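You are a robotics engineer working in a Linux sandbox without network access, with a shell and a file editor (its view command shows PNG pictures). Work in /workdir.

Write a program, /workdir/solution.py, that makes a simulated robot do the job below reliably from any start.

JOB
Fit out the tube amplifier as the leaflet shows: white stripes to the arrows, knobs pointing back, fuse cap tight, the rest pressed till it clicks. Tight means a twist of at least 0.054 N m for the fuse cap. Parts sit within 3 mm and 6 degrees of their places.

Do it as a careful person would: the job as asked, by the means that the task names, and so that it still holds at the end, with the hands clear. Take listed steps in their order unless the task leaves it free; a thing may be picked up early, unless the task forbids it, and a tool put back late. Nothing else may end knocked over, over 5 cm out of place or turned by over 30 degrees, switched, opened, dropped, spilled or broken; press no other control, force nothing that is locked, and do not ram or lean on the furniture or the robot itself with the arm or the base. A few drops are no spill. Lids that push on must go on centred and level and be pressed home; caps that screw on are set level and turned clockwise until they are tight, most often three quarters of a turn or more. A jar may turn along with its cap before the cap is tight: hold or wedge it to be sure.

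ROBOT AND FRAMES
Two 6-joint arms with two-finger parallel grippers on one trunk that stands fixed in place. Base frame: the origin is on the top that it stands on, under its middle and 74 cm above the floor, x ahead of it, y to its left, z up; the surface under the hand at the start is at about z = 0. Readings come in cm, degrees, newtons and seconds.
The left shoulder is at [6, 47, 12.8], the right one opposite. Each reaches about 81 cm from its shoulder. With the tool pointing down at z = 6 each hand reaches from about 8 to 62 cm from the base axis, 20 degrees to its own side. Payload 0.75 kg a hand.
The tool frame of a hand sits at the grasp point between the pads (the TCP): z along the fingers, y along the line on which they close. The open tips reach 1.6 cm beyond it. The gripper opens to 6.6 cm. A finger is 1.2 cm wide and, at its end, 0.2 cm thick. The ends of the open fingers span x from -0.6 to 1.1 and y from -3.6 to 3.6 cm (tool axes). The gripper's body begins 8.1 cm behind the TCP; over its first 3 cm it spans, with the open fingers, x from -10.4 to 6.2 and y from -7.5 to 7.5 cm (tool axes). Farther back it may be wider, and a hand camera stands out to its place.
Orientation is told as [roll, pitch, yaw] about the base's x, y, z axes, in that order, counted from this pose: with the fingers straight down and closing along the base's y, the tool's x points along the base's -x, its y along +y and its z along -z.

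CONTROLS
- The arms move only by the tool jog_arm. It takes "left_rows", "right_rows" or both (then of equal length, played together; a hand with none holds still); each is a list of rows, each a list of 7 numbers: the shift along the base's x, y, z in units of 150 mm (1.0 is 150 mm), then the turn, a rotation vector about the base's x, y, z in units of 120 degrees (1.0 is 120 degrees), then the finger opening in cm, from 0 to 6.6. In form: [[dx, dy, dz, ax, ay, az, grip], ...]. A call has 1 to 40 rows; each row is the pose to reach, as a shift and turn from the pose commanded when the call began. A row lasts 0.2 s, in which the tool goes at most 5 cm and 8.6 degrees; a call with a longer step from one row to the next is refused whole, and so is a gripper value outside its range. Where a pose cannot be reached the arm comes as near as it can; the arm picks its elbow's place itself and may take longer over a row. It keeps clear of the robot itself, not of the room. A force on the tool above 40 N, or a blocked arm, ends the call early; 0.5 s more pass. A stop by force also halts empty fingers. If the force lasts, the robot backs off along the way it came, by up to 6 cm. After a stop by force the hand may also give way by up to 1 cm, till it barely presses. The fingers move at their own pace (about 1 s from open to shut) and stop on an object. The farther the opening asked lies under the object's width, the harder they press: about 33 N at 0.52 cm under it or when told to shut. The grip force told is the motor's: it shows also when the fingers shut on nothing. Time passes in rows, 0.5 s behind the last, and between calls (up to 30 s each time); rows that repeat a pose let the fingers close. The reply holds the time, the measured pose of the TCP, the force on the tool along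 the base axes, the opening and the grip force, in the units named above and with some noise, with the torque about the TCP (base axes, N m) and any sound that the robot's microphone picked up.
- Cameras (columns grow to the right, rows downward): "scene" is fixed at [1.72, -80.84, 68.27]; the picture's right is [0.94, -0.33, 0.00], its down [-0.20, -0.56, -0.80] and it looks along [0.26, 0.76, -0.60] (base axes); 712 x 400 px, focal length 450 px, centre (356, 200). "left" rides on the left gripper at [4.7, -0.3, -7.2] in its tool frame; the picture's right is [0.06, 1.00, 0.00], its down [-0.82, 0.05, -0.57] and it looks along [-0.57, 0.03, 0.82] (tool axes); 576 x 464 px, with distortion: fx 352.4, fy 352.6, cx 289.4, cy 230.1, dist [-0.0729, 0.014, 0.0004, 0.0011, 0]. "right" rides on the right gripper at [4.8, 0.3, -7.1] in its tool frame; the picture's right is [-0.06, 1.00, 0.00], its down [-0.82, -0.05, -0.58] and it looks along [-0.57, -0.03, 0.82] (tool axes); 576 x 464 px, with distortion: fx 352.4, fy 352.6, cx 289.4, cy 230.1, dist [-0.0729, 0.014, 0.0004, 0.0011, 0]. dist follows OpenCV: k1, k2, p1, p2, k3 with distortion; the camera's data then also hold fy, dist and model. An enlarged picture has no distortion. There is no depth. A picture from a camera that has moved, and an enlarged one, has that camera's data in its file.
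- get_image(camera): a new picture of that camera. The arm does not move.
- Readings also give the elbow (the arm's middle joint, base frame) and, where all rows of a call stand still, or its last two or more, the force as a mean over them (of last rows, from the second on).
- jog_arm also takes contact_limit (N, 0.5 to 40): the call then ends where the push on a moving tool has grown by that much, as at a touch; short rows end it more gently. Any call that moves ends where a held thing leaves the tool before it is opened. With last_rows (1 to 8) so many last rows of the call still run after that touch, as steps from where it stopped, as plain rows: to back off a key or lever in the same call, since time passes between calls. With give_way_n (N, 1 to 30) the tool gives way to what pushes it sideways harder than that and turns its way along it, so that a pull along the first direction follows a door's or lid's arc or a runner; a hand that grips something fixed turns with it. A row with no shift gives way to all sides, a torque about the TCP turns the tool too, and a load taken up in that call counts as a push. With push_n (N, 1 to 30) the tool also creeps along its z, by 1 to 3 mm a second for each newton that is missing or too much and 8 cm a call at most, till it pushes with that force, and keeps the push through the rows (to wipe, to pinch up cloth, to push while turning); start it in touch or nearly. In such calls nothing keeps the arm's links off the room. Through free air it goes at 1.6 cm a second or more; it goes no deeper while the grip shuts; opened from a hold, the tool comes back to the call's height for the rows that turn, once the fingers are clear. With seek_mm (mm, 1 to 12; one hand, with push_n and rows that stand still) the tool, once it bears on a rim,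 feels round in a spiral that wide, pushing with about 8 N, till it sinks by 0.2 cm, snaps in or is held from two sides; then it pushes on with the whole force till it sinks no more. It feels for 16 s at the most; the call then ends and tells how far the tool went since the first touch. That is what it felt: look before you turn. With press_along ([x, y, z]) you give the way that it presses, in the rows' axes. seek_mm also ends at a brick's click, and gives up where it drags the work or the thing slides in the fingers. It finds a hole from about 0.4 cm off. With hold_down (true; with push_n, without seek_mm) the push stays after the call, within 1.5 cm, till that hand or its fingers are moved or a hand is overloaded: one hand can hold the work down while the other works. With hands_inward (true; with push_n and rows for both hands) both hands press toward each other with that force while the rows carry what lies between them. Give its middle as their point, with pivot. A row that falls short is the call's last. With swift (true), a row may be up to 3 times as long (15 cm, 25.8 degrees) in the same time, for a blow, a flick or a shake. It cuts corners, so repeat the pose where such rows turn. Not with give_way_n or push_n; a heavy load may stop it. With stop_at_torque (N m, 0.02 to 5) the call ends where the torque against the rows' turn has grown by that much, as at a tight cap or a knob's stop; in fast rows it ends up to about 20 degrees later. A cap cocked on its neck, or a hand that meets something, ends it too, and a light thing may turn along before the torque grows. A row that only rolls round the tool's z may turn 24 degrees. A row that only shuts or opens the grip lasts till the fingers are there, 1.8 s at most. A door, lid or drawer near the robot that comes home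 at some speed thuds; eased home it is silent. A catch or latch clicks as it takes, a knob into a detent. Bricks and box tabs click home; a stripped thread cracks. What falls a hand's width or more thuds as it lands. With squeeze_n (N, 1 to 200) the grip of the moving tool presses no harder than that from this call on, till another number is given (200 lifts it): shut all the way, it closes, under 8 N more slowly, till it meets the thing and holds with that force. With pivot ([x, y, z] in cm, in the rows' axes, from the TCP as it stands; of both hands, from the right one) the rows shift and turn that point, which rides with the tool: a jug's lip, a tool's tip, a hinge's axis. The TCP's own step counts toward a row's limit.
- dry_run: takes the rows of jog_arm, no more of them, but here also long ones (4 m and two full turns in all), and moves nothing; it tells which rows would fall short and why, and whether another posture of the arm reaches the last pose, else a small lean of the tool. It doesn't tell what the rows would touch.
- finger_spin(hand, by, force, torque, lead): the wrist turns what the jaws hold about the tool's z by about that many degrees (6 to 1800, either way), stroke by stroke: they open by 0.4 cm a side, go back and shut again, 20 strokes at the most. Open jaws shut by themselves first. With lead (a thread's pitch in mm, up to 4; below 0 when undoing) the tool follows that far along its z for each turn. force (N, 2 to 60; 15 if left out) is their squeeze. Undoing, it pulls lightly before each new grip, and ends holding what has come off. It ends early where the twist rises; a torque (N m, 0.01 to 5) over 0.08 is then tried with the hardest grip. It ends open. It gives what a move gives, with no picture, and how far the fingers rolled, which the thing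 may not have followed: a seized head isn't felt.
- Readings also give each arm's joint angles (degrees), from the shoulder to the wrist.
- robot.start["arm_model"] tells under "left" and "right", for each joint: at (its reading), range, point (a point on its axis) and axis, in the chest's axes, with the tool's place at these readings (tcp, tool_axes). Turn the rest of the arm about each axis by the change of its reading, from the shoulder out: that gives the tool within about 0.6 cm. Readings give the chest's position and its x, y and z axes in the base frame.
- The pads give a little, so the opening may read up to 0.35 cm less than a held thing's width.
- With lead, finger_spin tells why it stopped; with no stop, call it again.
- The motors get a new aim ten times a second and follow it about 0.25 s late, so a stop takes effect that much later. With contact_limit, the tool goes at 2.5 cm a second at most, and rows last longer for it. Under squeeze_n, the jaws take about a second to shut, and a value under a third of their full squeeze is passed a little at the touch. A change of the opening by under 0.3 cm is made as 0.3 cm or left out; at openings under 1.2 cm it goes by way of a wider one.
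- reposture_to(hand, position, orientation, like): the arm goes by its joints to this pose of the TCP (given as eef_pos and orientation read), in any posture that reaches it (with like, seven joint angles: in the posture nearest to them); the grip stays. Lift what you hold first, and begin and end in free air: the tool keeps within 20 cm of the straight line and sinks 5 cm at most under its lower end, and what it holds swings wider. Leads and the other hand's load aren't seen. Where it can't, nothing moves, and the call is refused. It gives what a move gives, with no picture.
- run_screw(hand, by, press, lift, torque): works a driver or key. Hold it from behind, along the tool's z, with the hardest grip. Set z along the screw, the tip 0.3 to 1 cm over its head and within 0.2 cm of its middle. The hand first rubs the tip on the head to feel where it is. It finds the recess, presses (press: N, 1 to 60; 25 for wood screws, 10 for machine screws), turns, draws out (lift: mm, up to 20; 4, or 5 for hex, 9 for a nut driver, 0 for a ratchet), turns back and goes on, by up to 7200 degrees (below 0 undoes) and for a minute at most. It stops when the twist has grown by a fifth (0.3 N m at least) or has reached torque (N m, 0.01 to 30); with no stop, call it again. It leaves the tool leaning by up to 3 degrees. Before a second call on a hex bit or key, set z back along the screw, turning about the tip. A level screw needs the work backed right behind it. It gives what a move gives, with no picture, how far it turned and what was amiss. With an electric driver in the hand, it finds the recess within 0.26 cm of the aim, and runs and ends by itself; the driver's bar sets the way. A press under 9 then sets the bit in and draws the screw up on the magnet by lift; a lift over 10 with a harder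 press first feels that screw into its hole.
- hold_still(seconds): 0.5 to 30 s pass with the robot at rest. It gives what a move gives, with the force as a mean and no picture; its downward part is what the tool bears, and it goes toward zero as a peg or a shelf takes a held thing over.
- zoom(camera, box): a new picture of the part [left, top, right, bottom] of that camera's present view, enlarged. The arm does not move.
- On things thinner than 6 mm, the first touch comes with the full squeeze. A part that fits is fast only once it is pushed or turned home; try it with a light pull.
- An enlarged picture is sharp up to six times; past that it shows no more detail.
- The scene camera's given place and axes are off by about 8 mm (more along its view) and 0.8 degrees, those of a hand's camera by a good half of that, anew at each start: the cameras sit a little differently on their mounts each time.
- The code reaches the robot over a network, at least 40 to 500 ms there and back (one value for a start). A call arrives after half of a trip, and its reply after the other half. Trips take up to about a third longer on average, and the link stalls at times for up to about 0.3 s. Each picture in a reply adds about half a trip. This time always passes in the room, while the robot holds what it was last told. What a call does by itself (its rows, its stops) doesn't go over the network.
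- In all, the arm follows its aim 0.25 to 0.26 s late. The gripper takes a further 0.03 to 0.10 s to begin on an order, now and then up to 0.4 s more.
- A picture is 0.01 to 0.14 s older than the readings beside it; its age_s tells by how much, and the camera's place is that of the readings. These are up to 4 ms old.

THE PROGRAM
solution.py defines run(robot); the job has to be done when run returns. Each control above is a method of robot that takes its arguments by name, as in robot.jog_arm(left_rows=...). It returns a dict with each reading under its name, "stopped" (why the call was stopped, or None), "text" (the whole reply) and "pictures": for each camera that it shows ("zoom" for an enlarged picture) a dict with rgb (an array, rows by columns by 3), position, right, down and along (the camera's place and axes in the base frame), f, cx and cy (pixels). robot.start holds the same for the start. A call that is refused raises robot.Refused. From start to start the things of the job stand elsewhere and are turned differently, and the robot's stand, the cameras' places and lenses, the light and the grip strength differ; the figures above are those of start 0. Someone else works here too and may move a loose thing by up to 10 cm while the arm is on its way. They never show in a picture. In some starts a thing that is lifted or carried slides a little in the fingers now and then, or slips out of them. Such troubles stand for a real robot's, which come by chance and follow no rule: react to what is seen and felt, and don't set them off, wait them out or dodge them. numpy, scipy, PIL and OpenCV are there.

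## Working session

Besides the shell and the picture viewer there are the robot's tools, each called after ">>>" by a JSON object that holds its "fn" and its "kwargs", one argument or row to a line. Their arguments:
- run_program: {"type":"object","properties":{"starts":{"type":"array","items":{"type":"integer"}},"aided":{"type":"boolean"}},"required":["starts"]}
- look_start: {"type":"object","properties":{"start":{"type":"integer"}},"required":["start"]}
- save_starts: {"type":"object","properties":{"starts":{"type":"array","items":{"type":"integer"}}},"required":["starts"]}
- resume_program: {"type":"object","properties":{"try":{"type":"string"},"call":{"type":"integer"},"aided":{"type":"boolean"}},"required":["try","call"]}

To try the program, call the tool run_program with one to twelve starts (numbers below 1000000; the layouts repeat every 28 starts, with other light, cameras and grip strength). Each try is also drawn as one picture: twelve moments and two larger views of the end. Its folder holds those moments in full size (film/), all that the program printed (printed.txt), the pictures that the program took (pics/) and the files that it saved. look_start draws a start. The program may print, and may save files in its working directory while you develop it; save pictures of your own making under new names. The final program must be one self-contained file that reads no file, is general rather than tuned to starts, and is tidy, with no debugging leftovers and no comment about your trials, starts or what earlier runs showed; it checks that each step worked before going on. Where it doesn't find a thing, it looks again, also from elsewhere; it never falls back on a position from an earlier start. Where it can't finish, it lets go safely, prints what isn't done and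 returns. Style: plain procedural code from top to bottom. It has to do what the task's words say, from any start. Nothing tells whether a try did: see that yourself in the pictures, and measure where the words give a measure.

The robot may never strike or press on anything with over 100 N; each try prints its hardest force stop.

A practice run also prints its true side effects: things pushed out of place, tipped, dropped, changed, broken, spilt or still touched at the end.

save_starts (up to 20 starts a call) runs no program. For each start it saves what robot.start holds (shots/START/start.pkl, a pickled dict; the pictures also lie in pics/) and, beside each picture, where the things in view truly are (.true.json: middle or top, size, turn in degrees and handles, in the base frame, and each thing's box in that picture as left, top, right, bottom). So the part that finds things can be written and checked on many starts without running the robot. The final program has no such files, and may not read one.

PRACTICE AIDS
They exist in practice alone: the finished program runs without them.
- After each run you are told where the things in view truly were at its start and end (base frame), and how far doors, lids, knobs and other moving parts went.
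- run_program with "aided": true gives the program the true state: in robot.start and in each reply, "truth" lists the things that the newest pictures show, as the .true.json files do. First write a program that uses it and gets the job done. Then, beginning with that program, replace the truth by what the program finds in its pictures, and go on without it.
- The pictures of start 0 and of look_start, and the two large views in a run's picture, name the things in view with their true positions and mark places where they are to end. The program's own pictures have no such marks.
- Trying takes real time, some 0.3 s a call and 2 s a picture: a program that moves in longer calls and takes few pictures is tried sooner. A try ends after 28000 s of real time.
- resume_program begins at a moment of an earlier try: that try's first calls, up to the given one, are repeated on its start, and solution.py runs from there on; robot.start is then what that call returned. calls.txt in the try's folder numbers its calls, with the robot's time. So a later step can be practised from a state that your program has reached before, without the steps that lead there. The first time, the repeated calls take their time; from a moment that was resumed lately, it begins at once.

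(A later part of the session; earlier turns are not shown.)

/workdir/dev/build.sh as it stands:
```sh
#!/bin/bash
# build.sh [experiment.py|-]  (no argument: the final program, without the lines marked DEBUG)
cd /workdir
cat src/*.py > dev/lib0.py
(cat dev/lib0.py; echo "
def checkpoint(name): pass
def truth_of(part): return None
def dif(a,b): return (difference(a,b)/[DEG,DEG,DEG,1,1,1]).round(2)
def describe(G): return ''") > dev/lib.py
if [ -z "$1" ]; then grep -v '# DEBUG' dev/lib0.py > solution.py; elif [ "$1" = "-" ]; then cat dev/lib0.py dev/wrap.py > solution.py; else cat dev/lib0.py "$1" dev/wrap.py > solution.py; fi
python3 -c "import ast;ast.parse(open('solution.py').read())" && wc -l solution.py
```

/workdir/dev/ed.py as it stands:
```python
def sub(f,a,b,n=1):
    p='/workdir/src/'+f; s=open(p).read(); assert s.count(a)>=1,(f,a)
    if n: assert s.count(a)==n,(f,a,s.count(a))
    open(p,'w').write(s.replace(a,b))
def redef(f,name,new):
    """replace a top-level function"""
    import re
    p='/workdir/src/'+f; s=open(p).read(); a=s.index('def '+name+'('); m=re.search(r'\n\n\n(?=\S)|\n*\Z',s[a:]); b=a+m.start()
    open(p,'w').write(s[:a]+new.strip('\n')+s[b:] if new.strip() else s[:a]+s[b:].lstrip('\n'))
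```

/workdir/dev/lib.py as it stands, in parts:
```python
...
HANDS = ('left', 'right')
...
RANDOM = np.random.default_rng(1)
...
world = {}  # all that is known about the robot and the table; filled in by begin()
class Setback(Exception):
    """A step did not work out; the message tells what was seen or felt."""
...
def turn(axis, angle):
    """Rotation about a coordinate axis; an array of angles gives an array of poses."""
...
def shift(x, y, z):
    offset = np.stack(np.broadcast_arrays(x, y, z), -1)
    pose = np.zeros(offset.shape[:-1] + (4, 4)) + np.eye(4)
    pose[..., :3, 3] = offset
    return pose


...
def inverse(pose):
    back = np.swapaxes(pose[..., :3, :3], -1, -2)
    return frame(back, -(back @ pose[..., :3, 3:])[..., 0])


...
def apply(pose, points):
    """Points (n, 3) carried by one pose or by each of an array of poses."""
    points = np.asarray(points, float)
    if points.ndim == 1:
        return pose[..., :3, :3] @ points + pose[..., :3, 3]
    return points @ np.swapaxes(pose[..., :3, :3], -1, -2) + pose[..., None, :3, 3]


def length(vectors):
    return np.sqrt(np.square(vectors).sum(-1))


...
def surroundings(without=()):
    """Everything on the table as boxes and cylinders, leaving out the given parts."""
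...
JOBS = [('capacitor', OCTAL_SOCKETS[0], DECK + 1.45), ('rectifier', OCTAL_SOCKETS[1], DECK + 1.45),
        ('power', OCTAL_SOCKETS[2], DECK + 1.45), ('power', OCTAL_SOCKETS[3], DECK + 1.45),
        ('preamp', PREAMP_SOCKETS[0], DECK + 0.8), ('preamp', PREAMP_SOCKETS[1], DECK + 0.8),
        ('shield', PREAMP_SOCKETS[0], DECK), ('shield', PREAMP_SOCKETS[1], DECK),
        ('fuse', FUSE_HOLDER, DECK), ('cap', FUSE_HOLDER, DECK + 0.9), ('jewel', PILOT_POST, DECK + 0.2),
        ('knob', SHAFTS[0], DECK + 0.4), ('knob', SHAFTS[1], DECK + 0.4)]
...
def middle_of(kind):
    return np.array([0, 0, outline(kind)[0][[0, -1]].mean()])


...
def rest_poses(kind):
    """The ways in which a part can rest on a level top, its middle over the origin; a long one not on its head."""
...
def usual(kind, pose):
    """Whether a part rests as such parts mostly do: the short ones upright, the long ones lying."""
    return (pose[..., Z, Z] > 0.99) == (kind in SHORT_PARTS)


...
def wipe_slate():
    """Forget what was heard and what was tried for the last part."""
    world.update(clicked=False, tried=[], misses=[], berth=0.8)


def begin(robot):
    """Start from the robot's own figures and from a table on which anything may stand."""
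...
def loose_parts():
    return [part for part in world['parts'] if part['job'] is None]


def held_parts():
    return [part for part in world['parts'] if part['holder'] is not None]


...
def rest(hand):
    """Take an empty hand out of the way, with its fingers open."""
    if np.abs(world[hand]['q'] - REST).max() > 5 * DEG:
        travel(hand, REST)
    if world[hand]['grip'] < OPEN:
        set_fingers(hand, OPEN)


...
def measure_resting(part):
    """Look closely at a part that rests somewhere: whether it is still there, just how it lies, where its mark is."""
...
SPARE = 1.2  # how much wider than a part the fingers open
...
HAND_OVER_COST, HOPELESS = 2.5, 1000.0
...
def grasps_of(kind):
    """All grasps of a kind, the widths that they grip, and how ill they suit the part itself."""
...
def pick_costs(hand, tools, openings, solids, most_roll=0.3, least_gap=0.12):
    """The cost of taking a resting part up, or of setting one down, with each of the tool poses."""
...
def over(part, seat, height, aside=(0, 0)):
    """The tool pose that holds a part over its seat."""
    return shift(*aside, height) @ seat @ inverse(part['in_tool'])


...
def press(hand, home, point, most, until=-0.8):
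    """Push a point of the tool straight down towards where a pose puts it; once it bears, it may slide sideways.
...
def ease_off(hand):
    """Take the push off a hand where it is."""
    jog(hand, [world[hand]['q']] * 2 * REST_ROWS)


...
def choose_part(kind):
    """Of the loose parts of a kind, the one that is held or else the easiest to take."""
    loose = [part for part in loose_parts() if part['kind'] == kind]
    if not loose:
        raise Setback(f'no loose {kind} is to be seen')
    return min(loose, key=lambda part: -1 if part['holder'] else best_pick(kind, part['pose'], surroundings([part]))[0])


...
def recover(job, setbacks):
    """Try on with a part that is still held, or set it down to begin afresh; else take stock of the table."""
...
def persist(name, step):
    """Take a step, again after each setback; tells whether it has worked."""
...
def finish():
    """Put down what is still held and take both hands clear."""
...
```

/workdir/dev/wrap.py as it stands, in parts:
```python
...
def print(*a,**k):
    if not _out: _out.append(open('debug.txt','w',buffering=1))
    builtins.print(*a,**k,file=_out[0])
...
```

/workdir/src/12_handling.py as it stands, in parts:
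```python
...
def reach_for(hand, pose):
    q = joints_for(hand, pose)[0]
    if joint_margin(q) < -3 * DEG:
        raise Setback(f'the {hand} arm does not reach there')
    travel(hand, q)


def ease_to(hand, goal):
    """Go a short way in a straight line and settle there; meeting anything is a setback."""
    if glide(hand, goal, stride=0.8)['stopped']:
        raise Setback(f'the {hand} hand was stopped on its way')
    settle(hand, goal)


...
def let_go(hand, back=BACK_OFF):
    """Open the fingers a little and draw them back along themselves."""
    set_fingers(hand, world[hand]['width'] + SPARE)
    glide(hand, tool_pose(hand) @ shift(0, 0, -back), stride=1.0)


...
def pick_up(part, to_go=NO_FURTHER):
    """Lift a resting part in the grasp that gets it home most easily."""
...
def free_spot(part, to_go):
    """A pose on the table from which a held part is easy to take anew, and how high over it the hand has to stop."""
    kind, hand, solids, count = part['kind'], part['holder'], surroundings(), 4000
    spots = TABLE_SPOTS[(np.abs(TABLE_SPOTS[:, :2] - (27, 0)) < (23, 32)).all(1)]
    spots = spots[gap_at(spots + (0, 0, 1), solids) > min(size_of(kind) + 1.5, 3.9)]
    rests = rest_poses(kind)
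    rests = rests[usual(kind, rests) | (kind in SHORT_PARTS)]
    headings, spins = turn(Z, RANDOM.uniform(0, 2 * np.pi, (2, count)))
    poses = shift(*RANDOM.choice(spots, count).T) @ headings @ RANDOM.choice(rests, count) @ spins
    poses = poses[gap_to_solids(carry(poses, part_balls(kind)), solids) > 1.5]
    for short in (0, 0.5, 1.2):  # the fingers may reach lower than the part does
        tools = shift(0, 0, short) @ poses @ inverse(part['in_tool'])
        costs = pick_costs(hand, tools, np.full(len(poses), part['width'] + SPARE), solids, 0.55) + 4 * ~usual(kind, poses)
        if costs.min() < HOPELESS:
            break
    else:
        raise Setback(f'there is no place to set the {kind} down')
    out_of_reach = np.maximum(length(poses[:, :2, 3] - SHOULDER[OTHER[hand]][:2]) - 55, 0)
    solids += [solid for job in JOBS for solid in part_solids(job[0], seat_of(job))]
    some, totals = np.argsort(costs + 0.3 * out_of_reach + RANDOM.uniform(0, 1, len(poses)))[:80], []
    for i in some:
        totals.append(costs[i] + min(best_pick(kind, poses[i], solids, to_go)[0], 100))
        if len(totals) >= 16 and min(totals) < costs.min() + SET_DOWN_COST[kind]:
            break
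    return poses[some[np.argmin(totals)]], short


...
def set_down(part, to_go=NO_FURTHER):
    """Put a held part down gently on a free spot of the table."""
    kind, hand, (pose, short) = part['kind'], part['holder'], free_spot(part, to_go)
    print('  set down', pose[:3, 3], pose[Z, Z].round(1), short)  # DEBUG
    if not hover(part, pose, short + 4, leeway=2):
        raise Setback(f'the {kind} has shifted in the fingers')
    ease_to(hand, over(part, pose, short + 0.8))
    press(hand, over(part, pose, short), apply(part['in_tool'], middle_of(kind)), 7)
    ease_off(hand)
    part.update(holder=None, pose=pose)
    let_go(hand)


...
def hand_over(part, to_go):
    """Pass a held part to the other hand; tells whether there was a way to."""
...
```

```bash
cd /workdir && cat src/11_planning.py
```

```text
# ---------------------------------------------------------------- choosing grasps
# A grasp is the tool's pose in the part's frame. Those of a kind form a grid: the height at which the
# pads meet the part, the tool's tilt away from coming down the axis, and its turn about the axis.

GRIP_HEIGHTS = {'capacitor': (2, 3.3, 4.6, 5.8), 'rectifier': (1.1, 5.7, 9.2), 'power': (1, 3.2, 4.8, 6.4),
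                'preamp': (0.8, 1.6, 2.5, 3.4), 'shield': (0.9, 2.2, 3.6, 5), 'fuse': (0.4, 1.0, 1.6, 2.2, 2.8),
                'cap': (1.3, 2.1), 'jewel': (0.95,), 'knob': (1.5,)}
TILTS, TURNS = np.arange(-165, 181, 15) * DEG, np.arange(0, 360, 15) * DEG
SPARE = 1.2  # how much wider than a part the fingers open
BACK_OFF = 5.0  # from how far the fingers go straight up to a part
HOVER = 1.4  # how high over its first touch a part is measured
MOST_LEAN = {'cap': 10}  # degrees from the vertical at which a hand may fit a part
HAND_OVER_COST, HOPELESS = 2.5, 1000.0
SET_DOWN_COST = {kind: 6.0 if kind in SHORT_PARTS else 14.0 for kind in OUTLINES}


def grasps_of(kind):
    """All grasps of a kind, the widths that they grip, and how ill they suit the part itself."""
    if kind not in world['grasps']:
        height, tilt, azimuth = grid(GRIP_HEIGHTS[kind], TILTS, TURNS)
        radius = radius_at(kind, height)
        beyond = np.clip(radius - 0.45, 0.25, 0.8)
        grasps = turn(Z, azimuth) @ shift(0, 0, height) @ turn(Y, np.pi + tilt) @ shift(0, 0, beyond - FINGER_TIP)
        cost = np.zeros(len(grasps))
        for i in range(0, len(grasps), len(TURNS)):
            gap = gap_between(carry(grasps[i], gripper_balls(2 * radius[i])), part_balls(kind))
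            body = gap_between(carry(grasps[i], BODY_BALLS), part_balls(kind))
            cost[i:i + len(TURNS)] = 0 if gap > -0.12 and body > 0.8 else HOPELESS
        world['grasps'][kind] = grasps, 2 * radius, cost
    return world['grasps'][kind]


def pinches_of(kind):
    """Shallow grasps for getting a part out of a tight spot, from the side or end to end, and their widths."""
    heights = outline(kind)[0]
    ends = (0.4, heights[-1] - 1.2) if kind in ('preamp', 'shield') else ()
    height, tilt, azimuth = grid(GRIP_HEIGHTS[kind] + ends, TILTS, np.arange(0, 360, 10) * DEG)
    grasps, widths = turn(Z, azimuth) @ shift(0, 0, height) @ turn(Y, np.pi + tilt), 2 * radius_at(kind, height)
    if np.ptp(heights) < OPEN - 0.5:
        azimuth, side, aside = grid(np.arange(0, 360, 10) * DEG, (-90 * DEG, 90 * DEG), (-0.4, -0.2, 0, 0.2, 0.4))
        lengthwise = shift(*middle_of(kind)) @ turn(Z, azimuth) @ turn(X, side) @ shift(aside - 0.1, 0, 0)
        grasps, widths = np.vstack([grasps, lengthwise]), np.r_[widths, np.full(len(side), np.ptp(heights))]
    grasps = grasps @ shift(0, 0, 0.3 - FINGER_TIP)
    clear = gap_between(carry(grasps, BODY_BALLS), part_balls(kind)) > 0.8
    for width in np.unique(widths):
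        clear[widths == width] &= gap_between(carry(grasps[widths == width], finger_balls(width)), part_balls(kind)) > -0.12
    return grasps[clear], widths[clear]


def reach_costs(hand, tools, openings, solids, moves, least_gap=0.12):
    """The cost of having the open hand at each tool pose and at each of the moves' (n, 3) offsets from it."""
    q, ok = joints_for(hand, tools)
    gap, margin = np.full(len(tools), AMPLE), joint_margin(q)
    for move in [np.zeros(3)] + moves:
        moved, reached = joints_for(hand, shift(*move.T) @ tools)
        ok &= reached & (np.abs(moved - q).max(-1) < 45 * DEG)
        margin = np.minimum(margin, joint_margin(moved))
        for opening in np.unique(openings[ok]):
            some = np.flatnonzero(ok & (openings == opening))
            gap[some] = np.minimum(gap[some], clearance(hand, moved[some], solids, opening, other=False))
        ok &= gap > least_gap
    awkward = np.maximum(1 - np.c_[margin, q[:, 2] - 30 * DEG, q[:, 4]] / np.radians((12, 25, 30)), 0).sum(1)
    for count, tried in enumerate(world['tried'], 1):
        awkward += 2 * count * np.exp(-np.square(difference(tried, tools) / np.repeat((0.6, 4), 3)).sum(-1))
    return np.where(ok & (margin > 2 * DEG), 0.4 / np.maximum(gap - least_gap + 0.12, 0.1) + 1.5 * awkward, HOPELESS)


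def pick_costs(hand, tools, openings, solids, most_roll=0.3, least_gap=0.12):
    """The cost of taking a resting part up, or of setting one down, with each of the tool poses."""
    back, up = -tools[:, :3, Z], np.array([0, 0, 1.0])
    closing, lean = np.abs(tools[:, Z, Y]), angle_between(back, up)
    cost = np.full(len(tools), HOPELESS)
    some = (closing < most_roll) & (lean < 92 * DEG)
    if some.any():
        moves = [2 * back[some], BACK_OFF * back[some], 4 * up]
        cost[some] = reach_costs(hand, tools[some], openings[some], solids, moves, least_gap)
    return cost + 2 * closing + 0.5 * lean ** 2


def covering(kind, grasps, widths):
    """How much a finger is in the way of a look at the part's mark (0 to 1), for each of the grasps."""
    gaps = np.full(len(widths), np.inf)
    for width in np.unique(widths) if kind in MARKS else ():
        (low, _), (high, radius), _ = MARKS[kind]
        fingers = carry(grasps[widths == width], finger_balls(width, dense=True))
        gaps[widths == width] = gap_between(fingers, np.array([[radius + 0.6, 0, (low + high) / 2, 0]]))
    return np.clip(1.6 - 2 * gaps, 0, 1)


def fit_costs(hand, kind, seats, grasps, widths, solids):
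    """The cost of bringing a part to its seat, for each of the seat's poses or each of the grasps."""
    tools = seats @ grasps
    back, up = -tools[:, :3, Z], np.array([0, 0, 1.0])
    lean = angle_between(back, up)
    cost = np.full(len(tools), HOPELESS)
    some = lean < MOST_LEAN.get(kind, 92) * DEG
    rise = (ENTRY[kind] + HOVER) * up
    if some.any():
        openings = np.broadcast_to(widths + SPARE, some.shape)[some]
        cost[some] = reach_costs(hand, tools[some], openings, solids, [rise / 2, rise, 3 * back[some]])
    return cost + 1.5 * lean ** 2 + (1.5 if kind == 'knob' else 10) * covering(kind, grasps, widths)


def crowding(grasp, width, grasps, widths):
    """The cost of passing a part from one grasp to each of the others."""
    giver, gap = carry(grasp, gripper_balls(width + SPARE / 2)), np.zeros(len(grasps))
    for other in np.unique(widths):
        gap[widths == other] = gap_between(carry(grasps[widths == other], gripper_balls(other + SPARE / 2)), giver)
    return np.where(gap > 0.3, HAND_OVER_COST + 0.8 / np.maximum(gap, 0.1), HOPELESS)


def passing_costs(kind):
    """The cost of passing a part from each of its grasps to each other one."""
    if kind not in world['passes']:
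        grasps, widths, misfit = grasps_of(kind)
        costs = np.full((len(grasps), len(grasps)), HOPELESS, np.float16)
        for first in np.flatnonzero(misfit == 0)[::len(TURNS)]:
            row = crowding(grasps[first], widths[first], grasps, widths).reshape(-1, len(TURNS))
            costs[first:first + len(TURNS)] = [np.roll(row, step, 1).ravel() for step in range(len(TURNS))]
        world['passes'] = {kind: costs}
    return world['passes'][kind]


def any_turn(costs):
    """For each grasp, the least cost of those that differ from it only by a turn about the part's axis."""
    return np.repeat(costs.reshape(-1, len(TURNS)).min(1), len(TURNS))


def costs_to_go(part, job):
    """For each hand and grasp, the least cost of getting the part home from there."""
    kind, solids = part['kind'], surroundings(without=[part])
    grasps, widths, misfit = grasps_of(kind)
    to_go = {hand: fit_costs(hand, kind, seat_of(job), grasps, widths, solids) + misfit for hand in HANDS}
    if kind not in MARKS:
        to_go = {hand: any_turn(to_go[hand]) for hand in HANDS}
    for _ in range(3):
        for hand in HANDS:
            useful = to_go[OTHER[hand]] < HOPELESS
            if useful.any():
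                passed = (passing_costs(kind)[:, useful] + np.float32(to_go[OTHER[hand]][useful])).min(1)
                to_go[hand] = np.minimum(to_go[hand], passed + misfit)
    return to_go


def meeting(giver, held, taken, kind, widths):
    """A pose in free air at which one hand can take a part over from the other, or None."""
    count, taker, solids = 2500, OTHER[giver], surroundings()
    poses = frame(Rotation.random(count, RANDOM).as_matrix(), RANDOM.uniform((18, -12, 18), (46, 12, 36), (count, 3)))
    poses = poses @ shift(*-middle_of(kind))
    stances = [(giver, held, widths[0]), (taker, taken, widths[1])]
    stances += [(hand, grasp @ shift(0, 0, -6), width) for hand, grasp, width in stances]
    q, ok = zip(*(joints_for(hand, poses @ grasp) for hand, grasp, _ in stances))
    q = np.array(q)
    ease = np.minimum(joint_margin(q).min(0), q[..., 4].min(0) - 15 * DEG)
    some = np.flatnonzero(np.all(ok, 0) & (ease > 4 * DEG) & (np.abs(q[:2] - q[2:]).max((0, 2)) < 40 * DEG))
    cost = 0.08 * poses[:, Z, 3] - 3 * np.minimum(ease, 20 * DEG) + 0.15 * length(q[:2] - REST).sum(0)
    some = some[np.argsort(cost[some])[:60]]
    if len(some) == 0:
        return None
    balls = [arm_balls(hand, joints[some], width + SPARE) for (hand, _, width), joints in zip(stances, q)]
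    clear = gap_to_solids(carry(poses[some], part_balls(kind)), solids) > 2.5
    for i, (hand, _, width) in enumerate(stances):
        clear &= clearance(hand, q[i][some], solids, width + SPARE, other=False) > 2
        clear &= gap_between(balls[i][:, -ARM_BALL_COUNT:], balls[1 - i % 2]) > 2.5
    return poses[some[clear][0]] if clear.any() else None
```

```bash
cd /workdir && grep -n "def rest_poses" -A28 src/*.py | cut -d- -f3- | cut -c1-170; grep -n "def usual" -A8 src/*.py | cut -c1-170; grep -n "SHORT_PARTS\|PLUGGED_PARTS\|^STANDS" src/*.py | cut -c1-190; grep -n "^OUTLINES" -A16 src/*.py | cut -c1-190; grep -n -B8 -A10 "no place" runs/062_start318/printed.txt | head -40
```

```text
src/06_parts.py:76:def rest_poses(kind):
    """The ways in which a part can rest on a level top, its middle over the origin; a long one not on its head."""
    heights, radii = outline(kind)
    corners = np.c_[np.r_[radii, -radii], np.r_[heights, heights] - middle_of(kind)[Z]]
    tilts = np.arange(0, 181) * DEG
    rise = (corners @ [np.sin(tilts), -np.cos(tilts)]).max(0)
    padded = np.r_[rise[1], rise, rise[-2]]
    stable = (rise <= padded[:-2]) & (rise <= padded[2:]) & ((kind in SHORT_PARTS) | (tilts < 150 * DEG))
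    return shift(0, 0, rise[stable]) @ turn(Y, tilts[stable]) @ shift(*-middle_of(kind))


def surface_of(kind, lying):
    """Patches of a part's surface: their places, normals, areas and materials; upright, chrome mirrors the table."""
    step = 0.2 + 0.1 * size_of(kind)
    patches = []
    for (low, inner, material), (high, outer, _) in zip(OUTLINES[kind], OUTLINES[kind][1:]):
        if material == 'chrome':
            material = 'silver' if lying else None
        span = np.hypot(high - low, outer - inner)
        rings = int(round(span / step)) or int(span > 0.3)
        for share in (np.arange(rings) + 0.5) / max(rings, 1):
            height, radius = low + share * (high - low), inner + share * (outer - inner)
            count = int(2 * np.pi * radius / step) + 3
            for angle in (np.arange(count) + len(patches) % 3 / 3) * 2 * np.pi / count:
                out = np.array([np.cos(angle), np.sin(angle)])
                patches.append((np.r_[radius * out, height], np.r_[(high - low) * out, inner - outer] / span,
                                2 * np.pi * radius * span / rings / count, material))
    return patches

src/07_finding.py:192:def usual(kind, pose):
src/07_finding.py-193-    """Whether a part rests as such parts mostly do: the short ones upright, the long ones lying."""
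src/07_finding.py-194-    return (pose[..., Z, Z] > 0.99) == (kind in SHORT_PARTS)
src/07_finding.py-195-
src/07_finding.py-196-
src/06_parts.py:37:SHORT_PARTS, PLUGGED_PARTS = ('cap', 'jewel', 'knob'), ('capacitor', 'rectifier', 'power')
src/06_parts.py:83:    stable = (rise <= padded[:-2]) & (rise <= padded[2:]) & ((kind in SHORT_PARTS) | (tilts < 150 * DEG))
src/07_finding.py:194:    return (pose[..., Z, Z] > 0.99) == (kind in SHORT_PARTS)
src/10_looking.py:168:    swings = TURNS if kind in SHORT_PARTS and kind in world['lost'] and abs(pose[Z, Z]) < 0.9 else np.zeros(1)
src/10_looking.py:243:    if fit < (0.72 if kind in SHORT_PARTS else 0.62):
src/11_planning.py:14:SET_DOWN_COST = {kind: 6.0 if kind in SHORT_PARTS else 14.0 for kind in OUTLINES}
src/12_handling.py:98:    rests = rests[usual(kind, rests) | (kind in SHORT_PARTS)]
src/13_seating.py:3:STANDS = {'capacitor': 0.75, 'rectifier': 0.75, 'power': 0.75, 'preamp': 0.4, 'shield': 0.45, 'jewel': 0.5,
src/14_job.py:163:    for part in [] if left_to_do else [part for part in world['parts'] if part['kind'] in PLUGGED_PARTS]:
src/06_parts.py:6:OUTLINES = {
src/06_parts.py-7-    'capacitor': OCTAL_PLUG + [(0, 0.98, 'black'), (0, 1.6, 'black'), (1.16, 1.6, 'blue'), (1.18, 1.73, 'blue'),
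src/06_parts.py-8-                               (6.75, 1.73, 'blue'), (7, 1.4, None), (7, 0, None)],
src/06_parts.py-9-    'rectifier': OCTAL_PLUG + [(0, 0.98, 'brown'), (0, 1.64, 'brown'), (2.2, 1.64, 'glass'), (2.22, 1.5, 'glass'),
src/06_parts.py-10-                               (5.2, 2.17, 'glass'), (6.2, 2.17, 'glass'), (8.2, 1.57, 'glass'), (9.4, 1.53, 'glass'),
src/06_parts.py-11-                               (10.15, 1.05, 'glass'), (10.6, 0, None)],
src/06_parts.py-12-    'power': OCTAL_PLUG + [(0, 0.98, 'black'), (0, 1.64, 'black'), (1.95, 1.64, 'glass'), (1.97, 1.53, 'glass'),
src/06_parts.py-13-                           (7.1, 1.55, 'glass'), (7.85, 1.05, 'glass'), (8.3, 0, None)],
src/06_parts.py-14-    'preamp': [(-0.7, 0, None), (-0.7, 0.6, None), (0, 0.6, 'glass'), (0, 0.9, 'glass'), (0.2, 1.04, 'glass'),
src/06_parts.py-15-               (3.9, 1.04, 'glass'), (4.25, 0.75, 'glass'), (4.6, 0.15, None), (4.9, 0.12, None), (4.9, 0, None)],
src/06_parts.py-16-    'shield': [(0, 0, None), (0, 1.4, 'silver'), (6, 1.4, None), (6, 0, None)],
src/06_parts.py-17-    'fuse': [(0, 0, 'silver'), (0, 0.3, 'silver'), (0.65, 0.31, 'glass'), (2.55, 0.31, 'silver'), (3.2, 0.3, 'silver'),
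src/06_parts.py-18-             (3.2, 0, None)],
src/06_parts.py-19-    'cap': [(0, 0, 'black'), (0, 1.13, 'black'), (2.4, 1.13, 'black'), (2.58, 1.03, 'black'), (2.7, 0, None)],
src/06_parts.py-20-    'jewel': [(0, 0, 'wine'), (0, 0.72, None), (0, 0.95, 'chrome'), (1.1, 0.95, None), (1.1, 0.8, 'red'),
src/06_parts.py-21-              (1.55, 0.67, 'red'), (1.83, 0.35, 'red'), (1.83, 0, None)],
src/06_parts.py-22-    'knob': [(0, 0, 'maroon'), (0, 1.59, 'maroon'), (0.2, 1.59, 'maroon'), (0.55, 1.25, 'maroon'), (1.85, 1.12, 'maroon'),
1-capacitor: the capacitor is no longer where it was seen
2-shield: no grasp of the shield that would fit it has come about
3-shield: no grasp of the shield that would fit it has come about
4:shield: there is no place to set the shield down
5-All parts are fitted.
```

```bash
cd /workdir && cat src/10_looking.py; sed -n 1,200p dev/t124.py | head -60
```

```text
# ---------------------------------------------------------------- looking for parts

TABLE_SPOTS = np.c_[(*grid(np.arange(-18, 66, 0.7), np.arange(-76, TABLE_LEFT, 0.7), [0]),)]
SEARCH_ORDER = ('capacitor', 'rectifier', 'power', 'shield', 'preamp', 'jewel', 'knob', 'cap', 'fuse')  # the plainest first
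UNKNOWN, KNOWN, CHECKED = range(3)  # where a part's mark is; checked means seen in the fingers that hold it now


def new_part(kind, pose):
    return {'kind': kind, 'pose': pose, 'holder': None, 'in_tool': None, 'job': None, 'mark': UNKNOWN}


def loose_parts():
    return [part for part in world['parts'] if part['job'] is None]


def held_parts():
    return [part for part in world['parts'] if part['holder'] is not None]


def fitted_solids():
    return [solid for part in world['parts'] if part['job'] for solid in part_solids(part['kind'], part['pose'])]


def standing_solids():
    """What hides the table: the robot's stand, the chassis with what is on it, and the leaflet."""
    leaflet = leaflet_solid(world['leaflet'] @ shift(-0.5, 0, 0), 23.5)
    return robot_stand() + chassis_solids(world['chassis']) + fitted_solids() + [leaflet]


def beyond_table(views):
    """Which spots lie past the table's edges: going out from its middle, it ends at the first row that shows no wood."""
    wood = standing_out(TABLE_SPOTS, views, ['ground']).reshape(len(np.unique(TABLE_SPOTS[:, X])), -1)
    beyond = np.zeros(len(TABLE_SPOTS), bool)
    for places, rows in ((TABLE_SPOTS[:, X], wood.mean(1)), (TABLE_SPOTS[:, Y], wood.mean(0))):
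        for edge in np.unique(places)[rows < -0.1]:
            beyond |= places < edge + 2 if edge < 20 else places > edge - 2
    return beyond


def weigh_views(pictures, on_deck, neighbours=()):
    """The pictures, weighed for a search of the deck or else of the table and the block."""
    body, *fittings = chassis_solids(world['chassis'])
    hidden_by = robot_stand() + fittings + fitted_solids() if on_deck else standing_solids()
    top = (body, 'deck') if on_deck else (block_solid(world['block']), 'block')
    return [weigh_colours(picture, [*hidden_by, *neighbours], *top) for picture in pictures]


def away_from(spots, places):
    """How far each spot is from the nearest of the places, as seen from above."""
    return length(spots[..., None, :2] - np.reshape(places, (-1, 3))[:, :2]).min(-1, initial=np.inf)


def likely_poses(kind, views, spots, last_places):
    """Poses of a part over the spots and how likely they are.

    They are less so where it was sought in vain, on the table's outskirts unless it was last seen
    near by, and far from where it got away.
    """
    in_vain, lost = world['in_vain'][kind], [world['lost'][kind]] if kind in world['lost'] else []
    outskirts = (np.abs(spots[:, Y]) > 55) | (spots[:, X] < -4)
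    doubts = sum(away_from(spots, place) < 3 for place in in_vain)
    doubts += 2 * (outskirts & (away_from(spots, last_places + lost) > 13))
    if lost:
        unrefuted = [place for place in last_places if away_from(place, in_vain) > 5]
        doubts += np.digitize(away_from(spots, unrefuted + lost), (10, 22))
    return [(pose, fit * 0.7 ** count) for count in np.unique(doubts)
            for pose, fit in find_resting(kind, views, spots[doubts == count]) if fit > (0.12 if lost else 0.3)]


def fuse_in_block():
    """The fuse's pose in its hole, where it is hard to see from afar: sure, unless a close look has just failed there."""
    ends = world['block'] @ shift([-7.6, 7.6], 0, 0.4)
    pose = ends[length(ends[:, :3, 3]).argmin()]
    return pose, away_from(pose[:3, 3], world['in_vain']['fuse'][-1:]) > 1


def survey(pictures):
    """Find the leaflet, the block and all the parts that are still loose; one that is hidden keeps its last place."""
    hidden_by = robot_stand() + chassis_solids(world['chassis']) + fitted_solids()
    views = [weigh_colours(picture, hidden_by) for picture in pictures]
    (leaflet, leaflet_fit), (block, block_fit) = find_leaflet(views), find_block(views)
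    if leaflet_fit < 0.3 or block_fit < 0.15:
        raise Setback('the leaflet or the block is not to be seen')
    earlier, fitted = loose_parts(), [part for part in world['parts'] if part['job']]
    world.update(leaflet=leaflet, block=block, back=leaflet[X, 3] + LEAFLET_DEPTH, parts=fitted)
    world['fixtures'] = [leaflet_solid(leaflet, 22), block_solid(block)]
    missing = [job[0] for job in JOBS if all(part['job'] != job for part in world['parts'])]
    views = weigh_views(pictures, on_deck=False)
    deck_views = weigh_views(pictures, on_deck=True) if set(missing) & set(world['lost']) else []
    behind, aside, _ = apply(inverse(leaflet), TABLE_SPOTS).T
    spots = TABLE_SPOTS[(behind < np.where(np.abs(aside) < 24, 0, LEAFLET_DEPTH - 6)) & ~beyond_table(views)]
    for kind in sorted(missing, key=SEARCH_ORDER.index):
        last = [part['pose'] for part in earlier if part['kind'] == kind
                and gap_at(apply(part['pose'], middle_of(kind)), surroundings()) > 0.5]
        places = [pose[:3, 3] for pose in last]
        found = [(pose, 0) for pose in last] + likely_poses(kind, views, spots[~over_deck(spots)], places)
        found += likely_poses(kind, deck_views, spots[over_deck(spots)], places) if kind in world['lost'] else []
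        found += [fuse_in_block()] if kind == 'fuse' else []
        if found:
            pose = max(found, key=lambda one: one[1] + 0.1 * usual(kind, one[0]))[0]
            world['parts'].append(new_part(kind, pose))
            for view in views + deck_views:
                covered = outline_mask(view, carry(pose, part_balls(kind)), 0.3)
                view['evidence'][covered], view['open'][covered] = 0, False
                view['solids'] += part_solids(kind, pose)


def direction(slant, azimuth):
    return (turn(Z, azimuth) @ turn(Y, slant))[..., :3, Z]


def view_part(hand, part, wished, earlier=(), border=1.0):
    """An enlarged picture of a part from as near to one of the wished directions as can be, unlike the earlier ones."""
    kind, pose = part['kind'], pose_of(part)
    target, balls = apply(pose, middle_of(kind)), arm_balls(OTHER[hand])
    slant, azimuth, distance = grid(np.arange(0, 101, 10) * DEG, np.arange(0, 360, 15) * DEG, (19, 26, 36))
    ways = direction(slant, azimuth)
    heights = np.linspace(max(outline(kind)[0][0], 0), outline(kind)[0][-1], 6)
    points = apply(pose, np.outer(heights, (0, 0, 1)))
    sights = unit((target + ways * distance[:, None])[:, None] - points)
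    along = ((balls[:, :3] - points[:, None]) * sights[:, :, None]).sum(-1)
    aside = np.square(balls[:, :3] - points[:, None]).sum(-1) - along ** 2
    blocked = ((aside < np.square(balls[:, 3] + 0.5)) & (along > 0.3) & (along < distance[:, None, None])).any(-1)
    rays = points[:, None] + sights[:, :, None] * np.linspace(1.5, distance - 2, 24).T[:, None, :, None]
    blocked |= gap_at(rays, surroundings(without=[part])).min(-1) < 0.6
    cost = 2.5 * angle_between(ways[:, None], np.reshape(wished, (-1, 3))).min(1) + 4 * blocked.mean(1) + 0.03 * distance
    for picture in earlier:
        cost += 10 * np.maximum(np.abs(ways @ unit(picture['pose'][:3, 3] - target)) - 0.55, 0)
    eye, roll = grid(np.arange(len(ways)), np.arange(0, 360, 30) * DEG)
    cameras = cameras_looking(target, distance[eye], slant[eye], azimuth[eye], roll)
    q, ok = joints_for(hand, cameras @ inverse(world[hand]['mount']))
    q = q[ok][np.argsort((cost[eye] + 0.15 * length(q - world[hand]['q']))[ok])]
    for some in np.array_split(q, len(q) // 150 + 1):
        for goal in some[clearance(hand, some, surroundings(), OPEN) > 2][:2]:
            way = find_way(hand, world[hand]['q'], goal)
            if way is not None:
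                follow(hand, way)
                return take_picture(hand, target, size_of(kind) + border)
    raise Setback(f'the {hand} camera cannot get a view of the {kind}')


def rest(hand):
    """Take an empty hand out of the way, with its fingers open."""
    if np.abs(world[hand]['q'] - REST).max() > 5 * DEG:
        travel(hand, REST)
    if world[hand]['grip'] < OPEN:
        set_fingers(hand, OPEN)


def ring_of_directions(slant, pose=np.eye(4)):
    return direction(slant, np.arange(0, 360, 10) * DEG) @ pose[:3, :3].T


def nearest_hand(part):
    """The hand on whose side a part is, once the other one is out of its way."""
    hand = 'left' if part['pose'][Y, 3] > 0 else 'right'
    rest(OTHER[hand])
    if world[hand]['grip'] < OPEN:
        rest(hand)
    return hand


def poses_like(kind, pose):
    """The poses that a part's colours do not tell from this one: the thin fuse shifted, a short lying part swung round."""
    if kind == 'fuse':
        return shift(*grid((-0.5, 0, 0.5), (-0.5, 0, 0.5), [0])) @ pose
    middle = shift(*apply(pose, middle_of(kind)))
    swings = TURNS if kind in SHORT_PARTS and kind in world['lost'] and abs(pose[Z, Z]) < 0.9 else np.zeros(1)
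    return middle @ turn(Z, swings) @ inverse(middle) @ pose


def fit_resting(part, pictures, solids):
    """The pose in which close pictures show a part to rest, about where it was thought to be."""
    kind, middle, guesses = part['kind'], apply(part['pose'], middle_of(part['kind'])), [(part['pose'], 0)]
    if kind != 'fuse' or kind in world['lost']:
        neighbours = [s for other in world['parts'] if other is not part for s in part_solids(other['kind'], other['pose'])]
        near = (length(TABLE_SPOTS[:, :2] - middle[:2]) < 2.2) & (over_deck(TABLE_SPOTS) == over_deck(middle))
        guesses += find_resting(kind, weigh_views(pictures, over_deck(middle), neighbours), TABLE_SPOTS[near])
    fits = [(*fit_either_way(kind, like, pictures, free_on_top(0.25), solids), max(colour, 0))
            for guess, colour in guesses for like in poses_like(kind, guess)]
    pose, fit, colour = max(fits, key=lambda one: one[1] + 0.4 * one[2] + 0.08 * usual(kind, one[0]))
    if fit + 0.4 * min(colour, 0.45) < 0.64:
        world['in_vain'][kind].append(middle)
        if part['in_tool'] is not None or len(world['in_vain'][kind]) > 1:  # it may have toppled and rolled off
            forget(part)
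        raise Setback(f'the {kind} is no longer where it was seen')
    print('  rest fit', round(fit, 2), truth_of(dict(part, pose=pose)))  # DEBUG
    return pose


def measure_resting(part):
    """Look closely at a part that rests somewhere: whether it is still there, just how it lies, where its mark is."""
    kind, solids, hand = part['kind'], surroundings(without=[part]), nearest_hand(part)
    lying, ends = abs(part['pose'][Z, Z]) < 0.9, np.outer((1, -1), part['pose'][:3, Z])
    pictures = [view_part(hand, part, ring_of_directions(0 if lying else 35 * DEG), border=2.5)]
    wished = unit(ends + (0, 0, 1)) if kind in BORES and lying else ring_of_directions(45 * DEG)
    pictures.append(view_part(hand, part, wished, pictures, border=2.5))
    pose = fit_resting(part, pictures, solids)
    lying, ends = abs(pose[Z, Z]) < 0.9, np.outer((1, -1), pose[:3, Z])
    for _ in range(2 if kind in BORES else 0):
        if abs(right_end_up(kind, pose, pictures)) < 0.03:
            pictures.append(view_part(hand, part, unit(ends + (0, 0, 0.7)), border=2.5))
    if kind in BORES and right_end_up(kind, pose, pictures) < 0:
        pose = turned_over(kind, pose)
    part.update(pose=pose, mark=UNKNOWN)
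    wished = unit(np.outer((-1, 1), pose[:3, Y]) + (0, 0, 0.8)) if lying else ring_of_directions(55 * DEG)
    for _ in range(3 if kind in MARKS else 0):
        angle = find_mark(kind, pose, pictures, solids)
        if angle is not None:
            part.update(pose=pose @ turn(Z, angle), mark=KNOWN)
            break
        pictures.append(view_part(hand, part, wished, pictures))


def photograph_held(part):
    """Close pictures of a held part, two from the free hand and one from its own, as if taken all at once."""
    kind, holder, pose = part['kind'], part['holder'], pose_of(part)
    hand, slant = OTHER[holder], (45 if kind == 'knob' else 80) * DEG
    if world[hand]['grip'] < OPEN:
        set_fingers(hand, OPEN)
    beside_mark = direction(slant, np.array([-35, 35]) * DEG) @ pose[:3, :3].T
    pictures = [view_part(hand, part, beside_mark if kind in MARKS else ring_of_directions(slant, pose))]
    pictures.append(view_part(hand, part, ring_of_directions(slant, pose), pictures))
    pictures.append(take_picture(holder, apply(pose, middle_of(kind)), size_of(kind) + 1))
    rest(hand)
    for picture in pictures:
        picture['pose'] = tool_pose(holder) @ inverse(tool_pose(holder, picture['stance'][holder][0])) @ picture['pose']
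    return pictures


def slipped_poses(part):
    """The poses to which a held part can have swung and slid without leaving the pads."""
    swing, slide = grid(np.arange(-80, 81, 20) * DEG, np.arange(-2, 3) * min(1.3, 0.4 * size_of(part['kind'])))
    in_tool = shift(*PADS) @ turn(Y, swing) @ shift(*-PADS) @ part['in_tool'] @ shift(0, 0, slide)
    held_at = apply(inverse(in_tool), PADS)[:, Z]
    return tool_pose(part['holder']) @ in_tool[(held_at > -0.6) & (held_at < outline(part['kind'])[0][-1] + 0.6)]


def fit_held(part, pictures, solids):
    """The pose in which pictures show a held part: about where it was or, if that fits badly, wherever it has slipped."""
    kind, tool = part['kind'], tool_pose(part['holder'])
    pose, fit = fit_either_way(kind, pose_of(part), pictures, free_in_fingers(tool, 0.25), solids)
    if fit < (0.72 if kind in SHORT_PARTS else 0.62):
        fits = [fit_edges(kind, guess, pictures, free_in_fingers(tool, 0.5), solids) for guess in slipped_poses(part)]
        slipped, better_fit = max(fits, key=lambda one: one[1] - 0.02 * length(difference(pose_of(part), one[0])))
        print('  wide', round(fit, 2), round(better_fit, 2), dif(pose, slipped))  # DEBUG
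        if better_fit > fit + 0.03:
            pose, fit = fit_either_way(kind, slipped, pictures, free_in_fingers(tool, 0.25), solids)
    if fit < 0.4:
        raise Setback(f'the {kind} is not to be made out in the fingers')
    return pose


def measure_held(part):
    """Note how a held part sits in the fingers; one that has slipped far is looked at again where it is now."""
    kind, solids = part['kind'], surroundings()
    for _ in range(3):
        pictures, thought = photograph_held(part), pose_of(part)
        pose = fit_held(part, pictures, solids)
        angle = find_mark(kind, pose, pictures, solids, 60 * DEG) if kind in MARKS else None
        part['in_tool'] = inverse(tool_pose(part['holder'])) @ pose @ turn(Z, angle or 0)
        part['mark'] = part['mark'] if angle is None else CHECKED
        print('  held', angle and round(angle / DEG, 1), dif(thought, pose), truth_of(part))  # DEBUG
        if length(apply(pose, middle_of(kind)) - apply(thought, middle_of(kind))) < 1.2:
            break


def measure_standing(part):
    """Look at a part that has been left in its seat and note how it stands; tells whether it is there."""
    kind, solids, hand = part['kind'], surroundings(without=[part]), nearest_hand(part)
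    wished, pictures = ring_of_directions((45 if kind == 'knob' else 65) * DEG), []
    for _ in range(4):
        pictures.append(view_part(hand, part, wished, pictures))
        pose, fit = fit_edges(kind, part['pose'], pictures[-2:], np.diag([2 * DEG, 2 * DEG, 0, 0.1, 0.1, 0.3]), solids)
        if fit > 0.4 and len(pictures) > 1:
            part['pose'] = pose @ turn(Z, kind in MARKS and find_mark(kind, pose, pictures, solids) or 0)
            print('  stands', round(fit, 2), dif(seat_of(part['job']), part['pose']), truth_of(part))  # DEBUG
            return True
    return False


from ep import *
import lib,time
from t61 import judge
bt=lib.beyond_table; R=[]
def spy(v):
    b=bt(v); s=TABLE_SPOTS[~b]; R[:]=[s[:,0].min().round(),s[:,0].max().round(),s[:,1].min().round(),s[:,1].max().round()]; return b
lib.beyond_table=spy
for tag,e,part,P,truth in episodes(sys.argv[1],'survey'):
    t=time.time()
    try: survey(P); judge(e,f'{tag} {time.time()-t:.0f}s {list(map(int,R))}')
    except Setback as x: print(tag,x)
    except IndexError: print(tag,list(map(int,R)),'no truth',[(p['kind'][:3],*map(int,p['pose'][:2,3])) for p in loose_parts() if p['pose'][0,3]<0 or abs(p['pose'][1,3])>50])
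```

```bash
cd /workdir && cp -r src backup/src_16b && cat > /tmp/ch.py <<'EOF'
from ed import *
sub('12_handling.py','''    """A pose on the table from which a held part is easy to take anew, and how high over it the hand has to stop."""''',
'''    """A pose on the table from which a held part is easy to take anew and how high over it the hand stops, or None."""''',1)
sub('12_handling.py','''    else:
        raise Setback(f'there is no place to set the {kind} down')
''','''    else:
        return None
''',1)
sub('12_handling.py','''    """Put a held part down gently on a free spot of the table."""
    kind, hand, (pose, short) = part['kind'], part['holder'], free_spot(part, to_go)
''','''    """Put a held part down gently on a free spot of the table; if held end-on, the other hand takes it first."""
    kind, spot = part['kind'], free_spot(part, to_go)
    grasps, _, misfit = grasps_of(kind)
    from_the_side = misfit + HOPELESS * (np.abs(grasps[:, Z, Z]) > 0.72)
    if spot is None and hand_over(part, dict.fromkeys(HANDS, from_the_side)):
        spot = free_spot(part, to_go)
    if spot is None:
        raise Setback(f'there is no place to set the {kind} down')
    hand, (pose, short) = part['holder'], spot
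''',1)
EOF
PYTHONPATH=dev python3 /tmp/ch.py && cat > dev/e30.py <<'EOF'


def experiment(robot):
    begin(robot); persist('getting ready', get_ready)
    x,y=24,-58; job=[j for j in JOBS if j[0]=='shield'][0]
    def setup(setbacks):
        if setbacks: recover(job,setbacks*2)
        part=choose_part('shield'); measure_resting(part); pick_up(part,{'left':HOPELESS,'right':0}); hand=part['holder']
        if hand=='left':
            g,_,m=grasps_of('shield'); hand_over(part,dict.fromkeys(HANDS,m+HOPELESS*(np.abs(g[:,Z,Z])>.72))); hand=part['holder']
        rests=rest_poses('shield'); rests=rests[usual('shield',rests)]
        a,b=turn(Z,RANDOM.uniform(0,2*np.pi,(2,3000))); poses=shift(x,y,0)@a@RANDOM.choice(rests,3000)@b
        costs=pick_costs(hand,poses@inverse(part['in_tool']),np.full(3000,part['width']+SPARE),surroundings(),.55)
        if costs.min()>=HOPELESS: raise Setback('cannot place')
        pose=poses[costs.argmin()]; reach_for(hand,over(part,pose,4)); ease_to(hand,over(part,pose,.8))
        press(hand,over(part,pose,0),apply(part['in_tool'],middle_of('shield')),7); ease_off(hand)
        part.update(holder=None,pose=pose); let_go(hand); rest(hand); world['tried']=[]
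        part.update(pose=shift(.5,7,0)@pose,in_tool=None)
    def step(setbacks):
        if setbacks: recover(job,setbacks)
        p=min((p for p in loose_parts() if p['kind']=='shield'),key=lambda p:length(p['pose'][:2,3]-(x,y)))
        print('Going for shield',p['pose'][:2,3].round(1))
        measure_resting(p); pick_up(p); set_down(p)
    if persist('setup',setup): wipe_slate(); print('Result outskirts',persist('shield',step))
    wipe_slate()
    for kind in ('power','preamp'):
        job=[j for j in JOBS if j[0]==kind][0]
        def end_on(setbacks):
            if setbacks: recover(job,setbacks*2)
            part=choose_part(kind); measure_resting(part); pick_up(part); g,_,m=grasps_of(kind)
            print('Passed end-on',hand_over(part,dict.fromkeys(HANDS,m+HOPELESS*(g[:,Z,Z]>-.99))),part['in_tool'][Z,Z].round(2))
        if persist(kind,end_on): print('Result let go',kind,persist('letting go',lambda _:finish()),len(held_parts()))
        wipe_slate()
        if held_parts(): break
EOF
dev/build.sh dev/e30.py
```

```text
2749 solution.py
```

>>> {"fn": "run_program", "kwargs": {
  "starts": [313,289],
  "aided": true
}}

```text
start 313: the program ran to its end; ended at 1322 s after 511 calls; force stops 0; side effects: none; picture: runs/066_start313/film.png
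truly, at the start (base frame, cm): amplifier chassis middle [27.5, -8.0, 5.9], turned -90.0 degrees; filter capacitor middle [13.5, 12.8, 1.8], turned 69.0 degrees; brown-based rectifier tube middle [43.4, 12.2, 2.1], turned -38.0 degrees; black-based power tube middle [42.6, -2.1, 1.6], turned -125.0 degrees; black-based power tube middle [44.6, 6.2, 1.6], turned 84.0 degrees; small preamp tube middle [15.4, 29.0, 1.0], turned -74.0 degrees; small preamp tube middle [25.0, 33.1, 1.0], turned -78.0 degrees; tube shield middle [24.6, -50.9, 1.4], turned 174.0 degrees; tube shield middle [45.5, -36.5, 1.4], turned -128.0 degrees; fuse cap middle [13.4, -32.7, 1.4], turned 161.0 degrees; pilot lamp jewel middle [10.8, -14.8, 0.9], turned -94.0 degrees; pointer knob middle [38.5, -31.7, 1.0], turned -27.0 degrees; pointer knob middle [21.1, -28.0, 1.0], turned 29.0 degrees; drilled tube block middle [30.0, 19.1, 1.0], turned -83.0 degrees; amplifier leaflet middle [59.9, -2.8, 13.3], turned -92.0 degrees
truly, at the end (base frame, cm): amplifier chassis middle [27.5, -8.0, 5.9], turned -90.0 degrees; filter capacitor middle [13.5, 12.8, 1.8], turned 69.0 degrees; brown-based rectifier tube middle [43.4, 12.2, 2.1], turned -38.0 degrees; black-based power tube middle [42.6, -2.1, 1.6], turned -125.0 degrees; black-based power tube middle [45.9, 23.6, 1.6], turned -41.0 degrees; small preamp tube middle [15.4, 29.0, 1.0], turned -74.0 degrees; small preamp tube middle [6.1, 19.5, 1.1], turned -140.0 degrees; tube shield middle [28.1, -48.6, 1.5], turned -105.0 degrees; tube shield middle [10.3, -4.4, 1.4], turned -154.0 degrees; pilot lamp jewel middle [10.8, -14.8, 0.9], turned -94.0 degrees; pointer knob middle [38.5, -31.7, 1.0], turned -27.0 degrees; pointer knob middle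 [21.1, -28.0, 1.0], turned 29.0 degrees; drilled tube block middle [30.0, 19.1, 1.0], turned -83.0 degrees
Going for shield [ 21.5 -51.1] | shield: the right arm fell short of its aim | Going for shield [ 27.3 -51.4] | shield: the right camera cannot get a view of the shield | shield: the shield has shifted in the fingers | Going for shield [ 27.3 -51.4] | shield: the shield is no longer where it was seen | Going for shield [ 26.9 -58.5] | Result outskirts True | Passed end-on True -1.0 | Result let go power True 0 | Passed end-on True -1.0 | Result let go preamp True 0 | calls 512 cpu 187 rss 412

start 289: the program ran to its end; ended at 1179 s after 449 calls; force stops 0; side effects: none; picture: runs/066_start289/film.png
truly, at the start (base frame, cm): amplifier chassis middle [17.5, 2.0, 5.9], turned -90.0 degrees; filter capacitor middle [1.6, 22.4, 1.8], turned 115.0 degrees; brown-based rectifier tube middle [34.6, -0.3, 2.1], turned 18.0 degrees; black-based power tube middle [35.0, 19.2, 1.6], turned -15.0 degrees; black-based power tube middle [33.8, 10.1, 1.6], turned 103.0 degrees; small preamp tube middle [32.1, 39.3, 1.0], turned -129.0 degrees; small preamp tube middle [3.7, 11.6, 1.0], turned -21.0 degrees; tube shield middle [37.4, -33.1, 1.4], turned 97.0 degrees; tube shield middle [15.0, -24.5, 1.4], turned -64.0 degrees; fuse cap middle [3.0, -28.7, 1.4], turned -12.0 degrees; pilot lamp jewel middle [4.3, -13.6, 0.9], turned 105.0 degrees; pointer knob middle [28.4, -18.7, 1.0], turned -136.0 degrees; pointer knob middle [22.5, -21.6, 1.0], turned 150.0 degrees; amplifier leaflet middle [50.8, -3.1, 13.3], turned -94.0 degrees; drilled tube block middle [21.9, 27.0, 1.0], turned -89.0 degrees
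truly, at the end (base frame, cm): amplifier chassis middle [17.5, 2.0, 5.9], turned -90.0 degrees; glass fuse middle [14.4, 26.8, 2.0], turned -89.0 degrees; filter capacitor middle [1.6, 22.4, 1.8], turned 115.0 degrees; brown-based rectifier tube middle [34.6, -0.3, 2.1], turned 18.0 degrees; black-based power tube middle [37.9, 21.8, 1.6], turned 20.0 degrees; black-based power tube middle [33.8, 10.1, 1.6], turned 103.0 degrees; small preamp tube middle [45.4, 24.4, 1.1], turned 22.0 degrees; small preamp tube middle [3.7, 11.6, 1.0], turned -21.0 degrees; tube shield middle [37.4, -33.1, 1.4], turned 97.0 degrees; tube shield middle [13.3, -24.5, 1.4], turned -76.0 degrees; fuse cap middle [3.0, -28.7, 1.4], turned -12.0 degrees; pilot lamp jewel middle [4.3, -13.6, 0.9], turned 105.0 degrees; pointer knob middle [28.4, -18.7, 1.0], turned -136.0 degrees; pointer knob middle [22.5, -21.6, 1.0], turned 150.0 degrees; drilled tube block middle [21.9, 27.0, 1.0], turned -89.0 degrees
Going for shield [ 21.6 -50.1] | shield: the shield is no longer where it was seen | Going for shield [ 20.8 -57.3] | Result outskirts True | Passed end-on True -1.0 | Result let go power True 0 | preamp: the preamp is not where it was | Passed end-on True -1.0 | Result let go preamp True 0 | calls 450 cpu 225 rss 318
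```

```bash
cd /workdir && dev/build.sh && python3 dev/lint.py | cut -c1-200; cp solution.py backup/final_17.py; cp -r src backup/src_17; echo "--- leftovers:"; grep -n -i "debug\|truth\|pickle\|open(\|checkpoint\|imwrite\|np.save\|trial\|earlier run\|start [0-9]" solution.py | cut -c1-160; echo "--- imports/header:"; sed -n 1,40p solution.py; md5sum solution.py; ls runs | grep -o "start[0-9]*" | sed 's/start//' | sort -n | uniq | tail -5
```

```text
2593 solution.py
unused top {'run'}
{'grasps', 'block', 'leaflet', 'chassis', 'parts', 'lost', 'tried', 'passes', 'back', 'misses', 'berth', 'clicked', 'calibrated', 'fixtures', 'marks', 'in_vain', 'robot'}
long lines >130: 0 >120: 28 max 124 prints ["print(f'{name}: {setback}')", "print('Not done: ' + ', '.join(kind for kind, _, _ in left_t"]
no docstring 35 of 213
--- leftovers:
--- imports/header:
"""Fit out the tube amplifier with two arms and their hand cameras.

The arms are first calibrated on the lettering of the chassis and the table is surveyed. Each part is
then found, picked up, passed to the other hand where reach or grasp ask for it, measured in the
fingers, pressed or screwed home and checked. Lengths are in cm, angles in radians, poses 4x4 matrices.
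"""
import itertools

import cv2
import numpy as np
from scipy.sparse.csgraph import dijkstra
from scipy.spatial.transform import Rotation

DEG = np.pi / 180
X, Y, Z = 0, 1, 2
HANDS = ('left', 'right')
OTHER = {'left': 'right', 'right': 'left'}
RANDOM = np.random.default_rng(1)
cv2.setNumThreads(1)

world = {}  # all that is known about the robot and the table; filled in by begin()


class Setback(Exception):
    """A step did not work out; the message tells what was seen or felt."""


# ---------------------------------------------------------------- poses

def turn(axis, angle):
    """Rotation about a coordinate axis; an array of angles gives an array of poses."""
    angle = np.asarray(angle, float)
    pose = np.zeros(angle.shape + (4, 4)) + np.eye(4)
    i, j = (axis + 1) % 3, (axis + 2) % 3
    pose[..., i, i] = pose[..., j, j] = np.cos(angle)
    pose[..., j, i] = np.sin(angle)
    pose[..., i, j] = -np.sin(angle)
    return pose


5d2b3e60d99dc72e6754b4d42d711b0e  solution.py
331
332
333
334
335
```

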